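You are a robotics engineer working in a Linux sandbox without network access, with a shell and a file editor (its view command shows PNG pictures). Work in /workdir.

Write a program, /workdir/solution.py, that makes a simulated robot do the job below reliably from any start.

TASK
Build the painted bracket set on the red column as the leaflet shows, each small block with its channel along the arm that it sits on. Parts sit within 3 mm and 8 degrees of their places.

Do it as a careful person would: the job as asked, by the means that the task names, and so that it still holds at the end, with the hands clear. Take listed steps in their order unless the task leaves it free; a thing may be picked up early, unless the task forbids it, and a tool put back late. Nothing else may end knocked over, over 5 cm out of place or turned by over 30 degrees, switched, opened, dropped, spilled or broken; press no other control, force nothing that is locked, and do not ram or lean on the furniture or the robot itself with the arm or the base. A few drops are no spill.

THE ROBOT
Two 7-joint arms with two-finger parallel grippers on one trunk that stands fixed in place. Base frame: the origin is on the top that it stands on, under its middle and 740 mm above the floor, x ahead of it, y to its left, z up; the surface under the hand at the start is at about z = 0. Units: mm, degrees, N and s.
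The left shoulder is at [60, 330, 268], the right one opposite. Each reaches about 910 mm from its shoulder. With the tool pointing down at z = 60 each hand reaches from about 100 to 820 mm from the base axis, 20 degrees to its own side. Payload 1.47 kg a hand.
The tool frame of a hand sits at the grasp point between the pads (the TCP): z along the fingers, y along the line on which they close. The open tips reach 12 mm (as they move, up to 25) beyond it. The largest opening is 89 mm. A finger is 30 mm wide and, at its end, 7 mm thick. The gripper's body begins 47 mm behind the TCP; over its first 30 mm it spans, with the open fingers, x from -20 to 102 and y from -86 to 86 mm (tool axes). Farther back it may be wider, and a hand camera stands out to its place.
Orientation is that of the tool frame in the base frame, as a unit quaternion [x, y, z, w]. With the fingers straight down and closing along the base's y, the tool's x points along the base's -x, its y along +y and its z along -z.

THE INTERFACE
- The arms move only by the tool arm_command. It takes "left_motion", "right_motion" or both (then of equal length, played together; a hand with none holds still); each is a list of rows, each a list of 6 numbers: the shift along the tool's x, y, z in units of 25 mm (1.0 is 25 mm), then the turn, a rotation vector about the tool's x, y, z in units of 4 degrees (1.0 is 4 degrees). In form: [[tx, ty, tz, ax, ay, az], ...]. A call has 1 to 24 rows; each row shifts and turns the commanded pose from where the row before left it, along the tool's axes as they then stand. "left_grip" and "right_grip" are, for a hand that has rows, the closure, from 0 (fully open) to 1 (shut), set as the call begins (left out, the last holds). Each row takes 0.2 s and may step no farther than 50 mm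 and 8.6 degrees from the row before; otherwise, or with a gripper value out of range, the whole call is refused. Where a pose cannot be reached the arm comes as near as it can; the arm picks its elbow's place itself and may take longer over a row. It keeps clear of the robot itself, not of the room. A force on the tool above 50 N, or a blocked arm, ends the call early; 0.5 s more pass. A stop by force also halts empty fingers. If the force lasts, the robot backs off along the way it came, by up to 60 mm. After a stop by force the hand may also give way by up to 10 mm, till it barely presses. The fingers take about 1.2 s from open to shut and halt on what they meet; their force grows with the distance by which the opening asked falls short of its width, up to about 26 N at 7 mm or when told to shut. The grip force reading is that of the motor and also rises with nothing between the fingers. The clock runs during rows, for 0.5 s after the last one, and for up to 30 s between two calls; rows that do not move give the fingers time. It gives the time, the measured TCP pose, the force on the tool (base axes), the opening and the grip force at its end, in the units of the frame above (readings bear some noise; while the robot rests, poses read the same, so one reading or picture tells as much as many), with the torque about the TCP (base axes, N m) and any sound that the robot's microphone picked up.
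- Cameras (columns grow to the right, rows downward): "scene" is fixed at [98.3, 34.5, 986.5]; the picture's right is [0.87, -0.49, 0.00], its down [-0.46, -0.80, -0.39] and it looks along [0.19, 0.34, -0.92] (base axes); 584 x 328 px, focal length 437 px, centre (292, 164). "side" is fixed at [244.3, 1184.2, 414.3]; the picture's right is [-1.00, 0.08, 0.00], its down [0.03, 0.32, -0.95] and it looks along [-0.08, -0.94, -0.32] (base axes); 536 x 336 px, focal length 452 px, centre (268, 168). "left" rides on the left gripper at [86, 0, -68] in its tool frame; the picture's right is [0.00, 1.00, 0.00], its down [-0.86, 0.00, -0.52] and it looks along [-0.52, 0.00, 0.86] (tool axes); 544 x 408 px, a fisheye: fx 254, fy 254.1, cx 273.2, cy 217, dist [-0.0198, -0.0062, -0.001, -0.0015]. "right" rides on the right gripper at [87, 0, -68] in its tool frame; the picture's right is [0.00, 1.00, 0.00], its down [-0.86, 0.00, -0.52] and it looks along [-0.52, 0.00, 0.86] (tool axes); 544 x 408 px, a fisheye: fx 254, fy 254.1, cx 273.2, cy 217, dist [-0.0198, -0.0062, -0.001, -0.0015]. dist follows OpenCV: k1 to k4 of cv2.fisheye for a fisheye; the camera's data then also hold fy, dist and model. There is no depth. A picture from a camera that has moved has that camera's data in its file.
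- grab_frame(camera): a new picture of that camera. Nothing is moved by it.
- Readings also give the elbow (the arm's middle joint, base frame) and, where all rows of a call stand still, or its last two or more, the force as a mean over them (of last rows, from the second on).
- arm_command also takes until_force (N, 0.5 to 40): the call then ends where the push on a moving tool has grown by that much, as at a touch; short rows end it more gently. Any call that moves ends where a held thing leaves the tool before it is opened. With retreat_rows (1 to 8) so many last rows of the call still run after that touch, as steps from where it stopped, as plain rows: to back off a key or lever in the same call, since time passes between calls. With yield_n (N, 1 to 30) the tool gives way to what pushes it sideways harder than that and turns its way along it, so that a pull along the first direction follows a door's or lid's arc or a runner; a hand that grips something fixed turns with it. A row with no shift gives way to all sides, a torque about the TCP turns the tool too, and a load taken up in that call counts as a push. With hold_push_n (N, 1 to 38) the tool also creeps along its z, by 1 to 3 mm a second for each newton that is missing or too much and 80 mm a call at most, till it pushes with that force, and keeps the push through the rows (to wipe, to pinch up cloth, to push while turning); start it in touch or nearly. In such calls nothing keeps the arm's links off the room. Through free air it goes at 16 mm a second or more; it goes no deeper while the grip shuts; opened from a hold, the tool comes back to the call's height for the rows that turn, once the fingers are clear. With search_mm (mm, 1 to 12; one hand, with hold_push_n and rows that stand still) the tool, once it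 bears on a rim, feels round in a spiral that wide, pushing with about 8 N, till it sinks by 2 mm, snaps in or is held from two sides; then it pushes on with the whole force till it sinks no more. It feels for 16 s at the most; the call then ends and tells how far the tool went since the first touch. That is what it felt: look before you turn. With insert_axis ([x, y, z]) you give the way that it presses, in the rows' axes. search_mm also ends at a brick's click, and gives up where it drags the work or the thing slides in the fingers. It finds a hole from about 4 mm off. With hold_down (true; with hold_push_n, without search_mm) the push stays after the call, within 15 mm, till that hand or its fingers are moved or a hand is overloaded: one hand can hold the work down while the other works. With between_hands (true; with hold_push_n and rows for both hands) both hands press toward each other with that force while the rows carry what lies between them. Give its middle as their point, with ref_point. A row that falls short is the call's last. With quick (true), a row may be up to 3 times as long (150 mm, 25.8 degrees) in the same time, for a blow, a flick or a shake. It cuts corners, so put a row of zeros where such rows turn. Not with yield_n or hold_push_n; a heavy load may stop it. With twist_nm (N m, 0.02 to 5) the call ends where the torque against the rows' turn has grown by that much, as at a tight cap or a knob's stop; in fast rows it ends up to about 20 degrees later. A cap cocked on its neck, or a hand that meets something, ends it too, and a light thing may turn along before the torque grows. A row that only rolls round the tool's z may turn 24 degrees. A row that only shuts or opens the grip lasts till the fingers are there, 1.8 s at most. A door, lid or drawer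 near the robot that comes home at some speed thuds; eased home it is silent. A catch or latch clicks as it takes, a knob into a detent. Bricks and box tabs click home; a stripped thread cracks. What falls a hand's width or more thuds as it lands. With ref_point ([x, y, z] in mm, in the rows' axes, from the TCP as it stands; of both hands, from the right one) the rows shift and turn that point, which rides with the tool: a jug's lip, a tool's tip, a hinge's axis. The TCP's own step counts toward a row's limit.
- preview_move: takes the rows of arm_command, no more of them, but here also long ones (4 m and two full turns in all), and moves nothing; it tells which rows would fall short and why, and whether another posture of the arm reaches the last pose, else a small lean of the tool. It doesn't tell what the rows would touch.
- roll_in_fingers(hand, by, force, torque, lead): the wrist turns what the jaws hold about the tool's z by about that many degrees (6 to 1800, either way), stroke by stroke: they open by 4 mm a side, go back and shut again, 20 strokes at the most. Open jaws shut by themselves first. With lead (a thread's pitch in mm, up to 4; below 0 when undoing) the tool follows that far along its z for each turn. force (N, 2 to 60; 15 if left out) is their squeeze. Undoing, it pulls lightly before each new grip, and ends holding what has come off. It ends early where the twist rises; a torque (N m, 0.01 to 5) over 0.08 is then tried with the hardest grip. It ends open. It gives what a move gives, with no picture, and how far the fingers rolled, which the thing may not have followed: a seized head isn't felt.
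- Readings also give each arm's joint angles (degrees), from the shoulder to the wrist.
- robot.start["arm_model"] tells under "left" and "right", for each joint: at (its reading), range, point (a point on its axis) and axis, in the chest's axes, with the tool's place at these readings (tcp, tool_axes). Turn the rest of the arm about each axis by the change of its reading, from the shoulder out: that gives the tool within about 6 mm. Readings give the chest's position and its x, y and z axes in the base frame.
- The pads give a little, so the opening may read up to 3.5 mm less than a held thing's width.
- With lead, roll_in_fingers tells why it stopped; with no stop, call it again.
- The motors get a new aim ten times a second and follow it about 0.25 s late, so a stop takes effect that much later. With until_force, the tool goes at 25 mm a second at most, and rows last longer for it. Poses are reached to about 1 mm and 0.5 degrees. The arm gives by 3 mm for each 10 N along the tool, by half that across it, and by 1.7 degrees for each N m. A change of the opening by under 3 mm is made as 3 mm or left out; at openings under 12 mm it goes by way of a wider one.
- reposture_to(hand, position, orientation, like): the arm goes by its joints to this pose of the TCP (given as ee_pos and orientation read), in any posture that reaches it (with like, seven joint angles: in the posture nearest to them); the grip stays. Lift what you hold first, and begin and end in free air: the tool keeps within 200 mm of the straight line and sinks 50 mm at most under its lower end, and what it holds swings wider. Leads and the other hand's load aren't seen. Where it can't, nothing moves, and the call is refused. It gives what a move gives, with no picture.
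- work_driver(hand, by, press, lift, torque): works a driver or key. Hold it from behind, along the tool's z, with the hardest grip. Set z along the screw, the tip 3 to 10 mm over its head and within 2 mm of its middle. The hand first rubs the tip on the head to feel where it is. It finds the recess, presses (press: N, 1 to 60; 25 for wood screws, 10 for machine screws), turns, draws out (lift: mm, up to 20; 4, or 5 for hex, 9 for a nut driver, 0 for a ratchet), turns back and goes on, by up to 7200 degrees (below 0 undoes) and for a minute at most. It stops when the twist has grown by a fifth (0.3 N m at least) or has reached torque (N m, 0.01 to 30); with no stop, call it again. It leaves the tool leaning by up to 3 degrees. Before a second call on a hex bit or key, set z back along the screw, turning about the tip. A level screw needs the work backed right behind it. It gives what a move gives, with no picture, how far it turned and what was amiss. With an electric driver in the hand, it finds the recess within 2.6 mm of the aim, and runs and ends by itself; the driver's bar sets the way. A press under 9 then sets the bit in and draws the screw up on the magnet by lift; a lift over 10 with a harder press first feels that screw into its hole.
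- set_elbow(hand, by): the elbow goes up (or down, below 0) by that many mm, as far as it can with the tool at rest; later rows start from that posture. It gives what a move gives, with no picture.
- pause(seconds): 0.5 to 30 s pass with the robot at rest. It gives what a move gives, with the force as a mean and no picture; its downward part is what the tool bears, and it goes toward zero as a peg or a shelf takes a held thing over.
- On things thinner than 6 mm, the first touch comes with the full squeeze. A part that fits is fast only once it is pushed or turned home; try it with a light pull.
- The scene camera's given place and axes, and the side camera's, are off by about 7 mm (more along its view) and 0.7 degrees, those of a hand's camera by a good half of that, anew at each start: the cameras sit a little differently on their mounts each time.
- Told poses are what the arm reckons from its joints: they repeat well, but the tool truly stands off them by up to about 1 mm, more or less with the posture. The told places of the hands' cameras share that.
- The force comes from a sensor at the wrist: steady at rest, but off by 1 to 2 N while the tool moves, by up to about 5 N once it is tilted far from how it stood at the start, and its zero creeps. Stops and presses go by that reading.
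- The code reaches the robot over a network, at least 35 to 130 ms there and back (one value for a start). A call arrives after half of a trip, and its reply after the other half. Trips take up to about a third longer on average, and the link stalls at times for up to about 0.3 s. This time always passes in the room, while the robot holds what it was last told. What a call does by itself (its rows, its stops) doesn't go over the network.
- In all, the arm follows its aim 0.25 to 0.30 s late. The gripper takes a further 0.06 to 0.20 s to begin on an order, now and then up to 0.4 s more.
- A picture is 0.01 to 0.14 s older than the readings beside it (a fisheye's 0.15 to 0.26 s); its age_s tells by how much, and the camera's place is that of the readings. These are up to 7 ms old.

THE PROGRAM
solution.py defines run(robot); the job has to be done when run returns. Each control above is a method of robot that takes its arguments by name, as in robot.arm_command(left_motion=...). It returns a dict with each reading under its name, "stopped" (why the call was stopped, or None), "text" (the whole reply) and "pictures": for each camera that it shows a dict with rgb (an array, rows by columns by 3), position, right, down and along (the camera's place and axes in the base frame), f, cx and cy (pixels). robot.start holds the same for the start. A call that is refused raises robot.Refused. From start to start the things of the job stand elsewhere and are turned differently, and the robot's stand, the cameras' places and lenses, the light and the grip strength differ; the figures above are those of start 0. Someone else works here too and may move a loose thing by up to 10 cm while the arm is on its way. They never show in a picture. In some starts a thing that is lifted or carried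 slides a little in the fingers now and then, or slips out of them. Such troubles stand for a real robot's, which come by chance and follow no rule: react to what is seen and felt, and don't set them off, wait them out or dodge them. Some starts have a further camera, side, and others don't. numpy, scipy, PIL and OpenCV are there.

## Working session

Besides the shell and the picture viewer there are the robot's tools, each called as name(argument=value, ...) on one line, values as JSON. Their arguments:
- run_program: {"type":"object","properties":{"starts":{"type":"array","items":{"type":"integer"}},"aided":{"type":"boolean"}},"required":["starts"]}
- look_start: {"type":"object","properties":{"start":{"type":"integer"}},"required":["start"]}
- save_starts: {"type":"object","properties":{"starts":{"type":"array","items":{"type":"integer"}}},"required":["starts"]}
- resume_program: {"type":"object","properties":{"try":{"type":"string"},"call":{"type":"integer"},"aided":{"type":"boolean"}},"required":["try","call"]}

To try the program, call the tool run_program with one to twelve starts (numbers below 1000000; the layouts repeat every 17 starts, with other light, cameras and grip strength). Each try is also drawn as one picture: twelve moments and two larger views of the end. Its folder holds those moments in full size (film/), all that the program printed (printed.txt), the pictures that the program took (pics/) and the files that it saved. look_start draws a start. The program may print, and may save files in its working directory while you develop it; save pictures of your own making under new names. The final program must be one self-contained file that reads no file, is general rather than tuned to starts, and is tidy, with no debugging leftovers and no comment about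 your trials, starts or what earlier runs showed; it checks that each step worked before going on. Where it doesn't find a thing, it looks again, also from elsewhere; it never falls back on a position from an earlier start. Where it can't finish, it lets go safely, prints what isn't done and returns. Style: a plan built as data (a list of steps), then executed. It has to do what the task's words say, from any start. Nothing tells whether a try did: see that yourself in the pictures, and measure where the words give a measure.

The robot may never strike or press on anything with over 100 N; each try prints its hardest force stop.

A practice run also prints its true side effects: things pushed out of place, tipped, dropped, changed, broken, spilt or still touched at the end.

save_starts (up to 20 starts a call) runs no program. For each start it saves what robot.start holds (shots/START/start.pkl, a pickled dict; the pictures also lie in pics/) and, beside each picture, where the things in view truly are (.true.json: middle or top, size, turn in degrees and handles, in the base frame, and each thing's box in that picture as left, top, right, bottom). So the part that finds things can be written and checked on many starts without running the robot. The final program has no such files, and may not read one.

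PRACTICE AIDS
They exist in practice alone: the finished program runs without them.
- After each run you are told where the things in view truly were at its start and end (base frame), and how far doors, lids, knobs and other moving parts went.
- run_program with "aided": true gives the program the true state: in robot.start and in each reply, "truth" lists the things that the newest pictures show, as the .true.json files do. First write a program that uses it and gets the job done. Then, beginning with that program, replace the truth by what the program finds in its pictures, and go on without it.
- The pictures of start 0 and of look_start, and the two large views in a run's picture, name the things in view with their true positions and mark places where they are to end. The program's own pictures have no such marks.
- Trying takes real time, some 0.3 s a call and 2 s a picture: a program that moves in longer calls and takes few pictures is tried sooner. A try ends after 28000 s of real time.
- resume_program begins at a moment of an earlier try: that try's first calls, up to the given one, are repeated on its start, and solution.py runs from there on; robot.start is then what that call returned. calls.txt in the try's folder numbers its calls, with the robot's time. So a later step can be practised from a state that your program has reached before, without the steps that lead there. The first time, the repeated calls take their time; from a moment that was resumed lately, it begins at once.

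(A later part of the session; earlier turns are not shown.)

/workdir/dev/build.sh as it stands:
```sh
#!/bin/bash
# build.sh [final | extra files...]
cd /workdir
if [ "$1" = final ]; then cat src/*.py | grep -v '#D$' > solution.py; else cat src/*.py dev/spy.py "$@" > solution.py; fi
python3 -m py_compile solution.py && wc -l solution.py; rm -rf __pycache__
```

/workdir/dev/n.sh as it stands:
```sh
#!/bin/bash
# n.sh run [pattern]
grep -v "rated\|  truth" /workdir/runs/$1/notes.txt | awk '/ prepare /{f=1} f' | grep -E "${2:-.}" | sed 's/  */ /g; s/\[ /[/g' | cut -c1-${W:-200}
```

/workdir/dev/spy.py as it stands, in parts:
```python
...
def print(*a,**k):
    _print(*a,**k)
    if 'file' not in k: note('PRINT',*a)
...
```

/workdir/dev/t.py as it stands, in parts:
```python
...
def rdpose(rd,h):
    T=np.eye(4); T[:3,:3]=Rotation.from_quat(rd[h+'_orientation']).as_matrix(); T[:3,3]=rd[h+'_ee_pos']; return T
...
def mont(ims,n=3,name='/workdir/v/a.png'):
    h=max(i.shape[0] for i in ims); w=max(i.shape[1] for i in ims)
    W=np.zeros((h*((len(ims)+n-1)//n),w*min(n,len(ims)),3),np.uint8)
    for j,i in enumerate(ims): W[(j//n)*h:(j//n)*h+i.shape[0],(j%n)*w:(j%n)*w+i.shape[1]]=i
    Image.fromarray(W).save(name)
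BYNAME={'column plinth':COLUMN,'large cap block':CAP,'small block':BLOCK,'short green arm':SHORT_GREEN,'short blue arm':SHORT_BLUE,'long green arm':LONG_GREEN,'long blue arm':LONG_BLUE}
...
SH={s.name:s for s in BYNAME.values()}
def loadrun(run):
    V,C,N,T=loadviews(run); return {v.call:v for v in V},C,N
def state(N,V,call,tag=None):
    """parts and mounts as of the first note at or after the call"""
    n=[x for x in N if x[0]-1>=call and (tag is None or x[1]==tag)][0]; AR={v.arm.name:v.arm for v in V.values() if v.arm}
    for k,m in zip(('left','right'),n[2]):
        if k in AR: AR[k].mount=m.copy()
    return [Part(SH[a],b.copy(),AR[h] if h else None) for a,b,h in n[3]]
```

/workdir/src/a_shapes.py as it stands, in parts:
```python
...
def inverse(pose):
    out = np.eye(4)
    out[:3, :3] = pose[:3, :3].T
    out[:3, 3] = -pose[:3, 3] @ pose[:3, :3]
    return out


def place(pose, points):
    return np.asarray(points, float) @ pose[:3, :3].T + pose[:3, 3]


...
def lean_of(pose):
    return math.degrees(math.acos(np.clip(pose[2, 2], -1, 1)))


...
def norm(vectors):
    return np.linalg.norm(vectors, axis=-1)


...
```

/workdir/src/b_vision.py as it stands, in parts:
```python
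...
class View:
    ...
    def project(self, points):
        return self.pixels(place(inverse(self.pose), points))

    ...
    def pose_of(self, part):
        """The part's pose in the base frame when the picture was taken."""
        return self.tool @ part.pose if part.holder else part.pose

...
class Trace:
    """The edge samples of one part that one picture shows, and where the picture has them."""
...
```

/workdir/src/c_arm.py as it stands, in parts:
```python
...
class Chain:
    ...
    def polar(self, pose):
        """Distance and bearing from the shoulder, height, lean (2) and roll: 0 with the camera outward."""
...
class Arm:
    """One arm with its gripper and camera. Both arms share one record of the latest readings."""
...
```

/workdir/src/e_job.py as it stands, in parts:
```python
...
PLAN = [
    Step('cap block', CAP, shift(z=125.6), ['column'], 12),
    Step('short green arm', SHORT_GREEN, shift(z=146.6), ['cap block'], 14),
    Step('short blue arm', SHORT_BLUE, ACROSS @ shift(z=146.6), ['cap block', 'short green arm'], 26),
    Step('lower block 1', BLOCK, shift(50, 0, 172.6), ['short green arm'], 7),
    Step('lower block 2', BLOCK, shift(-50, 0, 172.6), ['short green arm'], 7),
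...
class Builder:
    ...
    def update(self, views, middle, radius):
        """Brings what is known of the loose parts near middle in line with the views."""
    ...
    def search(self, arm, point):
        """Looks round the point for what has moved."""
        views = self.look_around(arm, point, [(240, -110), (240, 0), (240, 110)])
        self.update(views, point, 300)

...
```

```bash
cd /workdir; dev/n.sh 015_start11 | head -62; dev/n.sh 015_start11 "down|after|=====" | tail -42 | cut -c1-150
```

```text
[117 t160] prepare [0.93 0.93 0.93 0.91 0.92 0.9 0.9 0.89 0.86 0.91 0.93 0.9 0.87 0.93] [[-0.87 -5.04 -2.46 0.38 0.37 0.16] [2.25 -0.29 -4.07 0.37 -0.15 -0.2 ]] 13 16
[117 t160] ===== cap block left 0.20 True [383.18 257.07 -0.45] [331.04 -12.75 31.16 0.02 0.01 -89.51]
[127 t186] confirm cap block 0.90 [-0.21 -0.37 0.74 -0.01 -0.02 -0.01]
[130 t191] gripped 56.10 [-0.3 0.4 0.2] [-0.06 0.41 -0.1 0. 0.18 0.09]
[141 t202] true held [3.31 1.03 1.16] tilt 0 mine 0.37
[141 t202] over [0.86 0.59] held [0.11 0.08 0.05 0.13 -0.46 -0.17] column [0.26 -0.23 -0.63 0.05 -0.04 -0. ]
[141 t202] guides [0.86] [[0.06 0.05 -0.02 0.05 -0.06 -0.01]]
[145 t207] down [0 0] [0.33 0.24 13.91 0.1 0.13 0.17] [-0.2 0.1 0.1] True
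[150 t213] down [0 0] [-0.17 -0.26 13.81 0.09 0.02 0.06] [-0.3 0.2 0.2] True
[152 t216] down [0 0.70] [0.48 0.04 13.91 -0.37 -0.08 0.05] [-0.2 0.2 -0.3] True
[154 t218] down [0 -0.70] [0.29 0.44 13.81 0.09 0.02 0.17] [-0.4 0.2 -0.1] True
[159 t224] down [0.70 0] [0.13 -0.01 13.31 0.09 0.02 0.06] [0. 0.3 -0.4] True
[162 t228] down [-0.70 0] [0.44 -0.02 13.51 0.09 0.02 0.06] [0.1 0.1 -0.3] True
[167 t234] down [0.70 0.70] [0.18 -0.21 13.31 0.09 0.02 0.17] [-0.1 0.3 -0.5] True
[171 t239] down [-0.70 -0.70] [0.49 0.28 13.31 -0.37 -0.08 0.05] [-0.4 0.2 0. ] True
[176 t245] down [0.70 -0.70] [1.09 0.8 13.31 0.1 0.13 0.05] [-0.2 0.1 -0.1] True
[179 t249] down [-0.70 0.70] [0.58 -0.12 13.11 0.1 0.13 0.05] [0.2 0.4 -0.1] True
[179 t249] PRINT cap block: the cap block does not go in
[210 t289] confirm cap block 0.92 [-3.01 1.03 -1.42 0. 0. 0.18]
[210 t289] confirm long green arm 0.89 [0.14 0.02 -0.15 0.01 -0. -0.14]
[210 t289] confirm long blue arm 0.89 [0.06 -0.01 -0.1 0.02 -0. 0.03]
[210 t289] confirm short green arm 0.80 [-0.05 0.16 0.1 0. 0. 0.05]
[210 t289] confirm short blue arm 0.90 [0.09 -0.42 -0.14 0. -0. 0.04]
[210 t289] confirm small block 0.82 [0.19 0.04 -0.25 -0. 0. -0.01]
[210 t289] confirm small block 0.83 [0.06 0.62 0.18 0. 0. -0.17]
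[210 t289] confirm small block 0.74 [0.26 0.34 -0.04 0. 0. 0.37]
[210 t289] confirm small block 0.92 [-0.2 0.07 -0.16 -0. -0. -0.26]
[210 t289] confirm small block 0.96 [0.23 0.13 -0.77 -0. -0. -0.06]
[210 t289] confirm small block 0.93 [0.24 0.04 0.02 -0. 0. -0.01]
[210 t289] confirm small block 0.84 [0.08 0.01 -0.33 -0. -0. -0.36]
[210 t289] ===== cap block left 0.70 True [307.53 271.04 -0.58] [254.08 -13.42 31.04 -0.15 -0.18 13.68]
[220 t302] confirm cap block 0.91 [0.52 -0.67 1.01 0.05 0.05 -0.04]
[223 t307] gripped 56.10 [0. 0.2 -0.2] [-0.09 0.06 0.06 0.14 -0.13 0.12]
[225 t309] text arm_command [stopped in row 3 (left hand): the held thing left the tool; the commanded pose is now the measured one]
[225 t309] PRINT cap block: the left arm did not arrive: stopped in row 3 (left hand): the held thing left the tool; the commanded pose is now the measured one
[246 t332] confirm long green arm 0.85 [-0.4 0.57 -0.14 0. 0. 0.07]
[246 t332] confirm small block 0.91 [-0.01 -0.04 -0.5 -0. 0. -0.25]
[246 t332] confirm small block 0.87 [0.08 -0.04 -0.01 -0. -0. 0.22]
[246 t332] confirm small block 0.89 [-0. -0.39 -0.53 0. 0. -0.18]
[246 t332] confirm small block 0.90 [-0.24 -0.15 -0.12 0. 0. 0.3 ]
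[246 t332] confirm small block 0.94 [0.27 0.23 0.33 -0. -0. 0.45]
[246 t332] confirm small block 0.91 [0.27 0.5 0.68 0. -0. -0.19]
[246 t332] confirm small block 0.88 [-0.09 0.17 -0.37 0. -0. -0.05]
[246 t332] confirm small block 0.94 [0.04 0.29 -0.09 -0. 0.01 0.09]
[246 t332] ===== cap block left 0.50 True [322.95 264.5 -0.74] [270.72 -14.02 30.87 -0. -0. -8.07]
[256 t345] confirm cap block 0.92 [-0.32 -0.91 0.87 -0. 0.02 -0.02]
[259 t350] gripped 56.10 [-0.1 0.4 0.5] [-0.14 0.2 0.56 -0.11 0.01 -0.04]
[270 t361] true held [0.84 0.26 0.11] tilt 0 mine 0.23
[270 t361] over [0.88 0.83] held [0.12 -0.31 -0.49 0.14 -0.16 -0.06] column [-0.02 0.05 0.24 0. -0.02 -0.03]
[270 t361] guides [0.88] [[0.02 -0. -0. -0. -0.03 -0. ]]
[273 t365] down [0 0] [0.39 -0.28 10.64 0.14 0.29 0.1 ] [-0.8 -0.3 0. ] True
[275 t368] down [0 0] [-0.01 0.02 10.14 -0.22 -0.27 0.09] [-0.6 0.2 -0.6] True
[280 t375] down [0 0.70] [0.49 -0.42 1.14 0.25 -0.05 -0.02] [-1.1 -0.1 3. ] False
[289 t382] after [0.91 0.81] [0.21 -0.12 1.15 -0.02 -0.35 0.03] to column [0.33 -0.18 1.15 0.07 -0.17 0.03]
[289 t382] ===== short green arm left 0.10 True [151.2 633.55 0.23] [316.78 73.32 41.73 0.01 0. -108.08]
[299 t393] confirm short green arm 0.73 [1.25 -1.6 0.15 0.03 0.03 -0.12]
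[302 t398] gripped 18.00 [-0.1 0.2 0.1] [0.53 0.47 -0.38 -0.14 -0.01 -0.04]
[313 t411] true held [-0.82 0.04 -0.06] tilt 1 mine 0.42
[313 t411] over [0.91 0.73] held [0.57 -0.22 -0.06 -0.36 0.08 -0.08] column [0.14 0.47 0. -0.01 0.03 -0.01]
[313 t411] guides [0.93] [[0.05 0. -0.04 0.01 0. 0.06]]
[317 t417] down [0 0] [-0.07 -0.4 1.69 -0.02 -0.26 0.05] [-0.4 -0.4 -0.4] True
[326 t425] after [0.86 0.97] [0.16 -0.23 0.19 -0.1 -0.17 -0.19] to column [0.2 -0.34 1.05 -0.04 -0.01 -0.22]
[362 t467] ===== lower block 1 left 0.00 True [431.7 398.83 0.13] [377.7 10.49 28.1 -0.01 -0.01 -109.73]
[389 t496] down [0 0] [-0.2 0.28 0.7 -0.06 0.14 0.11] [-0.4 0.4 2.5] False
[398 t504] after [0.93 0.83] [0.33 0.15 0.58 0.19 -0.21 0.07] to column [0.45 -0.7 1.3 0.25 -0.13 0.02]
[398 t504] ===== lower block 2 left 7.50 True [108.03 428.61 0.43] [121.54 67.81 32.83 -17.33 30.41 29.72]
[425 t538] down [0 0] [0.07 -0.8 0.94 0.28 -0.02 0.06] [-1. -0.7 3.8] False
[434 t546] after [0.89 0.91] [-0.48 0.21 1.11 -0.41 -0.25 -0.06] to column [-0.23 -0.72 1.87 -0.25 -0.18 0.04]
[434 t546] ===== lower block 3 left 3.20 True [232.23 199.36 -0.44] [221.55 -38.07 30.7 7.29 13.11 -29.14]
[464 t578] down [0 0] [-0.15 -0.26 6.31 -0.15 -0.02 0.34] [-1. 0.3 0.9] True
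[468 t584] down [0 0] [-0.45 -0.26 5.71 0.36 0.21 -0.2 ] [-0.9 0.1 0.7] True
[472 t589] down [0 0.70] [-0.11 0.34 6.01 -0.1 0.11 -0.14] [-1. 0.2 0.7] True
[477 t595] down [0 -0.70] [-0.49 0.14 6.11 0. -0.36 -0.15] [-0.8 0. 0.3] True
[482 t602] down [0.70 0] [0.05 0.8 5.41 -0.21 0.23 -0.12] [-1. 0.2 0.7] True
[486 t607] down [-0.70 0] [-0.25 0.48 6.91 -0.09 -0.25 -0.02] [-1. 0.2 0.9] True
[490 t612] down [0.70 0.70] [-0.51 0.5 4.51 0.36 -0.15 -0.08] [-0.6 0. -0.1] True
[495 t619] down [-0.70 -0.70] [-0.69 -0.12 6.11 -0.21 0.23 -0.12] [-0.9 0.1 0.2] True
[498 t623] down [0.70 -0.70] [0.01 -0. 5.41 -0.14 -0.24 0.45] [-1.2 0. 0.8] True
[500 t625] down [-0.70 0.70] [-0.4 -0.02 6.01 0.27 0.44 -0.07] [-1.2 0.1 0.8] True
[531 t662] ===== lower block 3 left 0.70 True [285.37 245.58 0.29] [240.46 -20.59 28.26 0.08 0.09 20.4 ]
[560 t697] down [0 0] [0.61 -0.3 0.18 -0.19 0.11 -0.05] [-1.4 -0.3 2.5] False
[569 t704] after [0.95 0.93] [-0.27 -0.13 -0.05 0.5 -0.02 -0.41] to column [-0.98 -0.32 1.26 0.69 -0.04 0.02]
[569 t704] ===== lower block 4 right 5.20 True [165.45 217.35 0.13] [555.54 78.06 32.33 24.74 -3.88 -98.91]
[604 t752] down [0 0] [0.4 -0.15 0.41 0.07 0.05 0.16] [0.2 -0.9 1.6] False
[613 t760] after [0.97 0.88] [-0.04 -0.29 0.46 -0.5 -0. -0.07] to column [-0.77 -0.45 1.33 -0.37 -0.12 0.1 ]
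[613 t760] ===== long green arm left 0.60 True [173.2 530.3 -0.57] [229.81 60.57 38.43 0.03 -0.05 -45.1 ]
[648 t803] ===== long green arm left 2.40 True [173.41 529.84 -0.97] [250.11 55.94 47.04 -0. -0.03 -40.41]
[675 t837] down [0 0] [0.3 0.29 -0.04 -0.02 -0.09 -0.04] [-0.3 -0.4 0.4] False
[684 t845] after [0.93 0.83 0.96] [0.29 -0.2 -0. 0.13 -0.03 -0.08] to column [0.89 -1.15 1.43 0.16 0.11 0.06]
[684 t845] ===== long blue arm left 0.00 True [330.23 636.04 -1.08] [432.05 50.52 46.96 0.04 -0.08 -150.4 ]
[711 t881] down [0 0] [0.31 0.02 0.35 0.02 0.14 -0.21] [-0.4 -1. 1.1] False
[720 t889] after [0.88 0.96 0.87 0.83] [0.1 -0.17 -0.02 -0.29 0.26 -0.07] to column [-1.14 -0.75 1.21 -0.16 0.19 0.11]
[720 t889] ===== upper block 1 left 0.00 True [466. 274.89 -0.18] [409.43 -7.75 27.79 -0.01 -0.01 -128.83]
[747 t922] down [0 0] [0.48 -0.06 -0.24 -0.22 -0.17 -0.01] [0. -0.4 0.3] False
[756 t930] after [0.84 0.89] [0.58 -0.18 0.59 -0.06 0.21 -0.4 ] to column [0.86 -1.45 1.59 -0.02 0.32 -0.39]
[756 t930] ===== upper block 2 left 5.40 True [106.81 197.48 0.31] [150.32 -72.1 32.52 8.43 23.54 -19.77]
[783 t962] down [0 0] [0.05 -0.13 -0.46 0.08 -0.26 0.16] [-0.3 -1.7 2.1] False
[792 t969] after [0.96 0.54] [0.58 -0.21 0.54 0.16 0.51 -0.17] to column [1.32 -1.39 2.04 0.17 0.61 -0.46]
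[792 t969] ===== upper block 3 left 0.10 True [410.81 161. -0.76] [389.17 -25.75 27.21 -0. -0. -12.67]
[819 t1000] down [0 0] [-0.31 0.17 -0.48 0.12 0.1 -0.12] [-0.2 -0.5 0.6] False
[828 t1008] after [0.92 0.86] [0.14 -0.09 0.16 -0.12 -0. -0.06] to column [-1.4 -0.77 1.33 -0.07 -0.08 -0.03]
[828 t1008] ===== upper block 4 left 0.00 True [410.08 72.55 -0.36] [434.37 -36.36 27.61 -0.01 -0. -46.33]
[858 t1043] down [0 0] [0.11 -0.58 0.16 0.18 0.23 -0.26] [0.1 -0.3 0.3] False
[867 t1052] after [0.81 0.93] [-0.57 0.2 0.4 0.15 -0.26 -0.3 ] to column [-1.58 -0.29 1.5 0.23 -0.32 -0.45]
```

View /workdir/runs/015_start11/film.png

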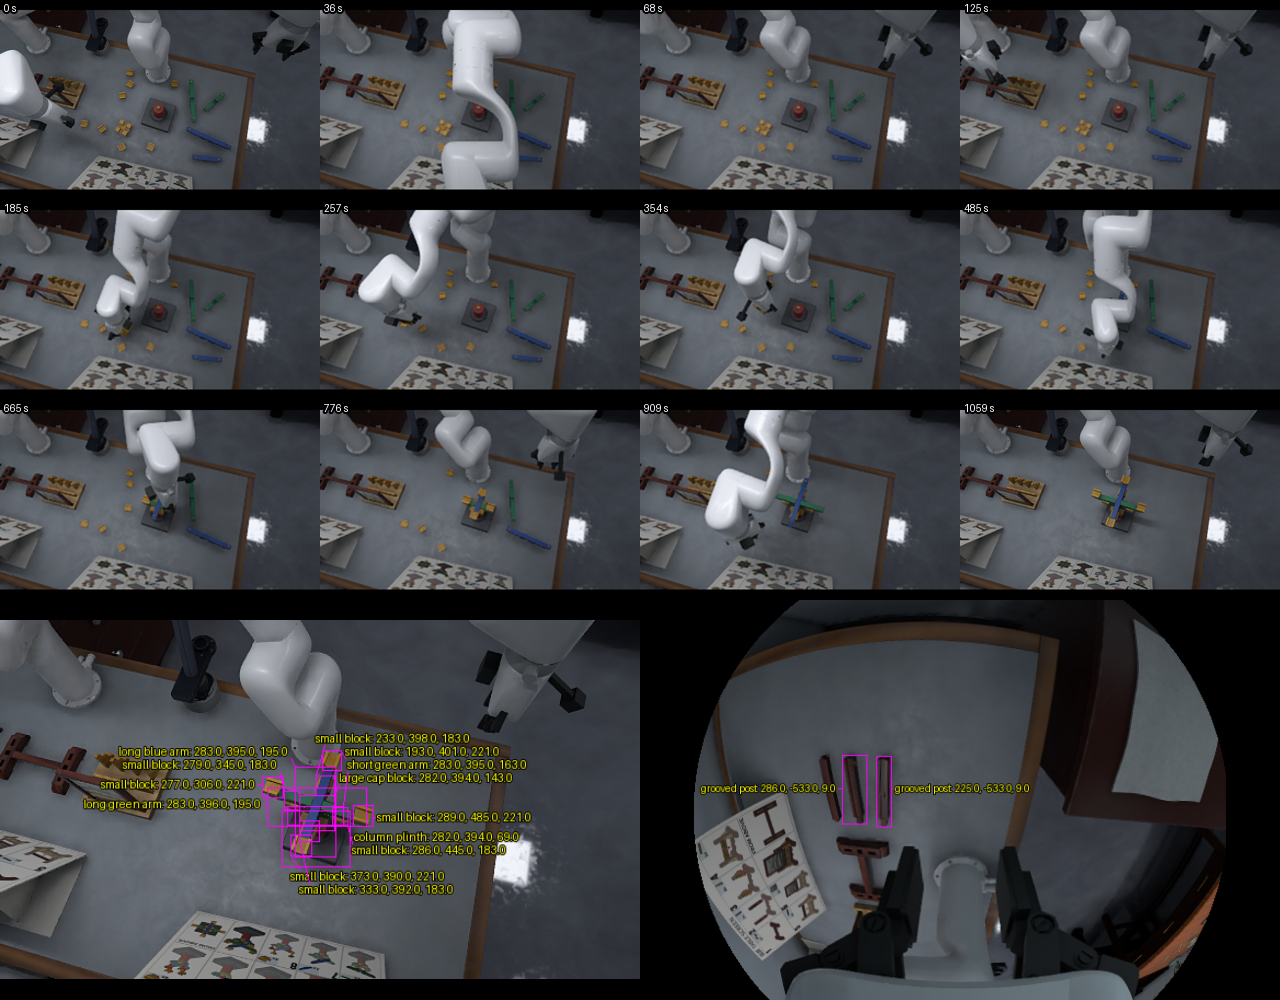

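```bash
cd /workdir && cat > dev/slides.py <<'E'
exec(open('/workdir/dev/t.py').read())
import sys
for run in sys.argv[1:]:
    C,N=pickle.load(open(f'/workdir/runs/{run}/log.pkl','rb')); rd={}; cur=None; out=[]
    for i,(n,k,r) in enumerate(C):
        if 'refused' in r or n=='grab_frame': continue
        rd.update(r); held=None
        for h in ('left','right'):
            if rd[h+'_grip_force']>12 and 10<rd[h+'_grip_width']<62:
                T=rdpose(rd,h); c=[t for t in rd['truth'] if t['name'] in BYNAME and norm(t['centre']-T[:3,3])<70 and abs(min(t['size'][:2])-rd[h+'_grip_width'])<3]
                if c:
                    t=min(c,key=lambda t:norm(t['centre']-T[:3,3])); held=(t['name'],place(inverse(T),t['centre']),t['tilt'],T[2,3],rd['clock'])
        if 'left the tool' in r['text']: print(run,i,'SLIP',n,cur and cur[0],'z',rd['left_ee_pos'][2],rd['right_ee_pos'][2],'since grip',cur and round(rd['clock']-t0,1))
        if held and cur and held[0]==cur[0]:
            if norm(held[1]-cur[1])>1.8 or abs(held[2]-cur[2])>1.5: print(run,i,n,held[0],'slide',held[1]-cur[1],'tilt',cur[2],held[2],'z',round(cur[3]),round(held[3]),'since grip',round(held[4]-t0,1),'UF' if 'until_force' in k else '')
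        elif held: t0=held[4]
        cur=held
E
OMP_NUM_THREADS=1 python3 dev/slides.py 015_start3 015_start7 015_start9 015_start11; for s in 3 7 9; do dev/n.sh 015_start$s "down|PRINT|text" | grep -v "down \[0 0\] \[[-0-9. ]* [-0-9.]* -\?[01]\.[0-9]* " | cut -c1-170; done; dev/n.sh 015_start7 | grep -B6 -A3 "no longer"; dev/n.sh 015_start7 "=====|gripped" | tail -5
```

```text
015_start3 544 reposture_to small block slide [-0.64  0.22  1.1 ] tilt 0 6 z 125 125 since grip 34.8 
015_start3 545 reposture_to small block slide [-0.82  0.86 -0.73] tilt 6 0 z 125 125 since grip 36.5 
015_start3 662 reposture_to small block slide [ 0.16  0.   -0.11] tilt 0 6 z 279 279 since grip 6.0 
015_start3 663 reposture_to small block slide [-0.94 -0.08  0.62] tilt 6 0 z 279 279 since grip 7.8 
015_start9 397 reposture_to small block slide [ 0.14  2.65 -0.81] tilt 0 0 z 237 236 since grip 7.6 
015_start9 398 reposture_to small block slide [ 0.79 -2.51  0.7 ] tilt 0 0 z 236 238 since grip 11.0 
015_start11 139 arm_command large cap block slide [2.84 0.61 1.31] tilt 0 0 z 198 193 since grip 10.4 
015_start11 225 SLIP arm_command large cap block z 76.9 349.8 since grip 2.4
015_start11 342 arm_command short blue arm slide [ 1.02  1.44 -0.66] tilt 0 0 z 87 243 since grip 3.8 
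015_start11 415 reposture_to small block slide [0.29 0.05 0.31] tilt 0 21 z 276 276 since grip 6.0 
015_start11 416 reposture_to small block slide [-0.   -1.09 -0.26] tilt 21 0 z 276 276 since grip 7.8 
015_start11 451 reposture_to small block slide [ 0.59 -0.62  0.05] tilt 0 2 z 275 275 since grip 5.4 
015_start11 504 reposture_to small block slide [0.23 0.65 0.97] tilt 0 2 z 254 255 since grip 72.0 
015_start11 591 reposture_to small block slide [ 1.07 -0.17 -0.48] tilt 0 4 z 241 241 since grip 6.2 
015_start11 592 reposture_to small block slide [-0.14 -0.16  0.09] tilt 4 0 z 241 242 since grip 8.6 
015_start11 734 arm_command small block slide [-0.29 -0.13 -1.3 ] tilt 0 5 z 28 36 since grip 1.0 
015_start11 773 reposture_to small block slide [-0.76  0.25 -0.21] tilt 0 13 z 281 281 since grip 5.9 
015_start11 774 reposture_to small block slide [-0.39 -0.88  0.32] tilt 13 0 z 281 281 since grip 7.6 
015_start11 810 reposture_to small block slide [-1.02 -0.2  -1.49] tilt 0 3 z 276 275 since grip 7.3 
015_start11 817 arm_command small block slide [-0.08  0.35  0.07] tilt 3 1 z 270 250 since grip 12.6 
[625 t840] down [0 0.70] [-0.01 -0.14 3.07 0.23 0.01 -0.01] [-0.8 0. -0.8] True
[628 t845] down [0 -0.70] [0.05 -0.14 2.77 -0.34 0.03 -0.1 ] [-0.4 0. -0.5] True
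[631 t849] down [0.70 0] [0.02 -0.21 -0.23 0.18 -0.24 -0.26] [-0.7 -0.1 0.9] False
[151 t207] down [0 0.70] [-0.29 0.29 10.47 -0.02 -0.28 0.25] [-0.7 0.1 -0.3] True
[154 t211] down [0 -0.70] [-0.11 -0.14 10.17 -0.16 0.32 -0.22] [-0.2 -0.8 -0.2] True
[158 t217] down [0.70 0] [0.07 0.11 0.57 0.47 -0.12 -0.22] [0.1 -0.6 2.5] False
[177 t236] PRINT short green arm: the short green arm was no longer in its place
[377 t454] down [0 0.70] [-0.14 -0.14 5.24 0.01 -0.18 0.11] [-0.4 -0.9 0.4] True
[380 t458] down [0 -0.70] [0.09 -0.36 5.34 0.04 -0.02 0.11] [-0.1 -0.6 0.2] True
[385 t465] down [0.70 0] [0.43 -0.49 -0.06 0.04 -0.02 0.11] [-0.2 -0.5 1. ] False
[411 t500] text arm_command [right hand out of reach, approached as far as the arm can: row 3 (row 3: the arm would meet the robot's body; short by 4.0 mm and 0.0 degrees
[411 t500] PRINT lower block 4: the fingers met something at the small block
[422 t509] text arm_command [right hand out of reach, approached as far as the arm can: row 3 (row 3: the arm would meet the robot's body; short by 5.0 mm and 0.0 degrees
[422 t509] PRINT lower block 4: the fingers met something at the small block
[433 t520] text arm_command [right hand out of reach, approached as far as the arm can: row 2 (row 2: the arm would meet the robot's body; short by 4.0 mm and 0.0 degrees
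[433 t520] PRINT lower block 4: the fingers met something at the small block
[444 t530] text arm_command [right hand out of reach, approached as far as the arm can: row 2 (row 2: the arm would meet the robot's body; short by 4.0 mm and 0.0 degrees
[444 t530] PRINT lower block 4: the fingers met something at the small block
[364 t488] down [0 0.70] [-0.66 -1.2 4.74 -0.06 0.06 -0.27] [-0.1 0.3 0.1] True
[368 t494] down [0 -0.70] [-0.17 -0.5 5.14 -0.06 0.06 -0.15] [-0.3 0.2 -0.4] True
[371 t498] down [0.70 0] [-0.07 -0.61 0.04 -0.06 0.06 -0.15] [-0.7 0.5 2.2] False
[151 t207] down [0 0.70] [-0.29 0.29 10.47 -0.02 -0.28 0.25] [-0.7 0.1 -0.3] True
[154 t211] down [0 -0.70] [-0.11 -0.14 10.17 -0.16 0.32 -0.22] [-0.2 -0.8 -0.2] True
[158 t217] down [0.70 0] [0.07 0.11 0.57 0.47 -0.12 -0.22] [0.1 -0.6 2.5] False
[167 t224] after [0.9 0.83] [0.05 -0.11 0.52 -0.29 0.08 -0.33] to column [-0.07 -0.16 0.52 -0.22 -0.1 -0.33]
[167 t224] ===== short green arm left 5.00 True [251.44 679.13 -0.04] [390.61 60.18 45.67 17.41 -17.95 44.14]
[177 t236] confirm short green arm 0.00 None
[177 t236] PRINT short green arm: the short green arm was no longer in its place
[197 t258] confirm long green arm 0.87 [-1.01 0.35 -0.5 0.01 -0. 0.15]
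[197 t258] confirm long blue arm 0.82 [-0.24 0.3 0.18 -0. -0. 0.02]
[197 t258] confirm short blue arm 0.76 [-0.17 0.37 -0.31 -0. -0. -0.07]
[356 t431] gripped 30.00 [0.1 -0.5 -0.1] [0.41 -0.46 0.03 0.21 0.05 -0.02]
[394 t473] ===== lower block 4 right 9.90 False [159.75 374.11 0.17] [705.04 80.89 32.57 31.69 -14.87 -115.2 ]
[413 t502] ===== lower block 4 right 11.90 False [158.35 373.86 0.39] [704.56 81. 32.79 31.63 -14.98 -115.4 ]
[424 t512] ===== lower block 4 right 13.90 False [158.53 373.81 0.65] [704.49 80.99 33.05 31.57 -15.09 -115.6 ]
[435 t522] ===== lower block 4 right 15.80 False [159.44 373.14 1.15] [703.92 80.91 33.55 31.53 -15.18 -115.77]
```

```bash
cd /workdir && cat > dev/acc.py <<'E'
exec(open('/workdir/dev/t.py').read())
import sys
# error of the aim, in tool axes: where the tool was when seated (by feel) against where vision wanted it
for run in sys.argv[1:]:
    V,C,N=loadrun(run); rd={}; RD=[]
    for n,k,r in C:
        if 'refused' not in r: rd.update(r)
        RD.append(dict(rd))
    for j,n in enumerate(N):
        if n[1]=='guides': g=n; tries=0
        if n[1]=='down': d=n; tries+=1
        if n[1]=='after':
            i=[i for i,p in enumerate(g[3]) if p[2]][0]; name,H,h=g[3][i]; T=rdpose(RD[d[0]-1],h)
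            sname=n[4][-1]; step=[s for s in PLAN if s.name==sname][0]
            def built(n): nb=len(n[4]); return dict(zip(n[4],[p[1] for p in n[3][-nb:]]))
            B0,B1=built(g),built(n); sh=SH[name]
            eh=T[:3,:3].T@(place(B1[sname],sh.middle)-place(T@H,sh.middle))
            pt=place(B1[sname],(0,0,0)); G=step.guides[-1]
            eg=T[:3,:3].T@(pt-place(B0[G]@inverse(B1[G]),pt))
            A=Arm(None,h,dict(RD[0])); pol=A.chain.polar(T)
            print(run[-7:],f'{sname:16s}',h[0],'tries',tries,'held err',eh,'guide err',eg,'net',eh-eg,'tilt',round(180-lean_of(T)))
E
OMP_NUM_THREADS=1 python3 dev/acc.py 015_start3 015_start7 015_start9 015_start11 | sed 's/  */ /g'
```

```text
_start3 cap block l tries 1 held err [ 0.66 0.02 -0.44] guide err [ 0.21 -0.06 0.01] net [ 0.46 0.08 -0.45] tilt 0
_start3 short green arm r tries 1 held err [ 1.58 -0.37 -0.13] guide err [0.5 0.04 0.02] net [ 1.08 -0.41 -0.14] tilt 1
_start3 short blue arm l tries 1 held err [-0.03 0.31 0.33] guide err [0.6 0.44 0.42] net [-0.63 -0.13 -0.09] tilt 0
_start3 lower block 1 l tries 1 held err [ 0.5 0.34 -0.22] guide err [-0.09 0.27 -0.16] net [ 0.59 0.07 -0.06] tilt 0
_start3 lower block 2 l tries 1 held err [ 0.43 -0.04 -0.13] guide err [ 0.22 -0.48 0.1 ] net [ 0.21 0.44 -0.22] tilt 15
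_start3 lower block 3 l tries 1 held err [ 0.41 -0.14 -0.23] guide err [ 0.32 -0.46 0.03] net [ 0.09 0.33 -0.26] tilt 0
_start3 lower block 4 l tries 1 held err [-0.08 -0.23 -0.51] guide err [-0.84 -0.11 -0.09] net [ 0.76 -0.12 -0.42] tilt 0
_start3 long green arm r tries 1 held err [ 0.35 -0.32 -0.01] guide err [-0.33 -0.33 0.01] net [ 0.68 0.02 -0.02] tilt 0
_start3 long blue arm l tries 1 held err [ 0.03 -0.1 -0.34] guide err [0.15 0.03 0.14] net [-0.12 -0.13 -0.47] tilt 1
_start3 upper block 1 l tries 1 held err [0.86 0.03 1.47] guide err [-0.36 0.48 -0.14] net [ 1.22 -0.45 1.61] tilt 1
_start3 upper block 2 r tries 1 held err [-0.51 0.34 -0.46] guide err [-0.66 0.29 -0.2 ] net [ 0.15 0.05 -0.27] tilt 0
_start3 upper block 3 r tries 5 held err [ 1.46 -0.17 -0.35] guide err [ 0.01 -0.26 -0.2 ] net [ 1.46 0.09 -0.15] tilt 1
_start3 upper block 4 l tries 1 held err [-0.1 -0.2 -0.63] guide err [-0.56 -0.03 -0.07] net [ 0.46 -0.17 -0.56] tilt 14
_start7 cap block l tries 5 held err [0.49 0.13 0. ] guide err [-0.13 -0.1 -0.04] net [0.63 0.23 0.05] tilt 1
_start7 short green arm l tries 1 held err [ 0.5 -0.18 -0.13] guide err [ 0.35 0.11 -0.16] net [ 0.15 -0.29 0.03] tilt 1
_start7 short blue arm l tries 1 held err [ 0.35 0.32 -0.05] guide err [ 0.37 -0.25 0.16] net [-0.02 0.57 -0.21] tilt 0
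_start7 lower block 1 l tries 1 held err [0.62 0. 0.35] guide err [ 0.35 -0.4 0.01] net [0.28 0.4 0.33] tilt 0
_start7 lower block 2 l tries 1 held err [-0.51 -0.21 -0.24] guide err [-0.6 -0.31 0.06] net [ 0.1 0.09 -0.3 ] tilt 15
_start7 lower block 3 l tries 5 held err [ 0.77 0.03 -0.44] guide err [-0.14 0.38 0.13] net [ 0.91 -0.34 -0.57] tilt 1
_start9 cap block l tries 1 held err [ 0.26 0.46 -0.2 ] guide err [ 0.02 0.04 -0.09] net [ 0.24 0.43 -0.11] tilt 15
_start9 short green arm r tries 1 held err [ 0.25 -0.3 0.07] guide err [ 0.53 -0.04 0.13] net [-0.28 -0.26 -0.07] tilt 1
_start9 short blue arm l tries 1 held err [ 0.29 -0.08 -0.27] guide err [-0.01 -0.11 -0.2 ] net [ 0.3 0.03 -0.06] tilt 0
_start9 lower block 1 l tries 1 held err [0.13 0.03 0.33] guide err [ 0.09 0.01 -0.05] net [0.03 0.02 0.38] tilt 0
_start9 lower block 2 l tries 1 held err [ 0.21 0.73 -0.29] guide err [-0.35 -0.1 -0.11] net [ 0.56 0.83 -0.19] tilt 15
_start9 lower block 3 l tries 5 held err [ 0.46 -0.33 0.13] guide err [-0.14 0.6 0.02] net [ 0.6 -0.93 0.11] tilt 1
_start9 lower block 4 l tries 1 held err [ 0.64 -0.23 0.25] guide err [ 0. -0.44 0.02] net [0.64 0.21 0.23] tilt 0
_start9 long green arm r tries 1 held err [-0.05 0.02 -0.2 ] guide err [ 0.25 -0.1 0.13] net [-0.3 0.11 -0.33] tilt 1
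_start9 long blue arm l tries 1 held err [-0.42 -0.1 -0.11] guide err [ 0.3 0.04 -0.25] net [-0.72 -0.15 0.14] tilt 1
_start9 upper block 1 r tries 1 held err [ 0.46 0.23 -0.1 ] guide err [-0.24 0.09 -0.1 ] net [ 0.7 0.14 -0.01] tilt 0
_start9 upper block 2 r tries 1 held err [-0.38 0. -0.67] guide err [-0.23 -0.15 -0.03] net [-0.15 0.15 -0.65] tilt 1
_start9 upper block 3 r tries 1 held err [ 0.47 0.07 -0.31] guide err [-0.15 0.1 0.03] net [ 0.61 -0.03 -0.34] tilt 15
_start9 upper block 4 r tries 1 held err [ 0.33 -0.33 0.06] guide err [ 0.01 0.15 -0.21] net [ 0.32 -0.48 0.27] tilt 0
start11 cap block l tries 3 held err [ 0.25 -0.53 0.13] guide err [-0.03 -0.1 0.14] net [ 0.28 -0.43 -0.01] tilt 0
start11 short green arm l tries 1 held err [ 0.28 -0.01 1.75] guide err [-0.23 -0.15 0.25] net [0.52 0.14 1.5 ] tilt 0
start11 short blue arm l tries 1 held err [ 0.44 -0.32 -0.39] guide err [0.33 0.02 0.08] net [ 0.11 -0.34 -0.46] tilt 0
start11 lower block 1 l tries 1 held err [ 0.17 -0.17 0.22] guide err [ 0.22 -0.02 0.11] net [-0.05 -0.14 0.11] tilt 0
start11 lower block 2 l tries 1 held err [-0.09 0.22 0.17] guide err [ 0.08 -0.17 0.14] net [-0.17 0.39 0.03] tilt 35
start11 lower block 3 l tries 1 held err [ 0.34 -0.4 0.11] guide err [-0.2 -0.08 -0.11] net [ 0.54 -0.32 0.23] tilt 0
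start11 lower block 4 r tries 1 held err [-0.18 0.34 0.09] guide err [ 0.11 0.03 -0.01] net [-0.29 0.32 0.1 ] tilt 25
start11 long green arm l tries 1 held err [0.67 0.13 0.11] guide err [0.91 0.27 0.22] net [-0.24 -0.14 -0.11] tilt 0
start11 long blue arm l tries 1 held err [-0.24 -0. 0.41] guide err [0.08 0.2 0.23] net [-0.32 -0.2 0.18] tilt 0
start11 upper block 1 l tries 1 held err [ 0.47 -0.2 -0.89] guide err [-0.25 0.16 -0.13] net [ 0.73 -0.36 -0.75] tilt 1
start11 upper block 2 l tries 1 held err [ 0.54 0.13 -1.45] guide err [ 0.25 0.07 -0.23] net [ 0.3 0.06 -1.22] tilt 24
start11 upper block 3 l tries 1 held err [ 0.4 0.06 -0.31] guide err [ 0.17 -0.06 0.31] net [ 0.23 0.12 -0.62] tilt 2
start11 upper block 4 l tries 1 held err [ 0.12 -0.09 -0.38] guide err [-0.44 0.26 -0.18] net [ 0.56 -0.35 -0.2 ] tilt 1
```

```bash
cd /workdir && cat >> dev/t.py <<'E'
def show(v,p,P,S=5,crop=560,gain=1.6):
    t=Trace(v,p,P); t.search(1.5); im=cv2.resize(np.clip(v.rgb*gain,0,255).astype(np.uint8),None,fx=S,fy=S,interpolation=cv2.INTER_CUBIC)
    U=(v.project(place(v.pose_of(p),t.points))+.5)*S-.5
    for u,c,o,w in zip(U,t.clear,t.offsets,t.share): cv2.circle(im,(int(round(u[0])),int(round(u[1]))),1,(255,0,0) if c<=.2 else (0,255,255) if abs(o)>=.8 else (255,255,255),-1)
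    c=(U.min(0)+U.max(0))/2; r=(U.max(0)-U.min(0)).max()/2+6*S
    return cv2.resize(cv2.getRectSubPix(im,(int(2*r),int(2*r)),tuple(c)),(crop,crop),interpolation=cv2.INTER_AREA)[::-1,::-1]
E
cat > /tmp/a.py <<'E'
exec(open('/workdir/dev/t.py').read())
ims=[]
for run,ks in (('015_start3',(3,11)),('015_start7',(0,5))):
    V,C,N=loadrun(run); G=[n for n in N if n[1]=='guides']
    for k in ks:
        c=G[k][0]-1; P=state(N,V,c,'guides'); h=[p for p in P if p.holder][0]
        ims.append(show(V[c],h,P,8,560))
mont(ims,2)
E
OMP_NUM_THREADS=1 python3 /tmp/a.py
```

```text
(no output)
```

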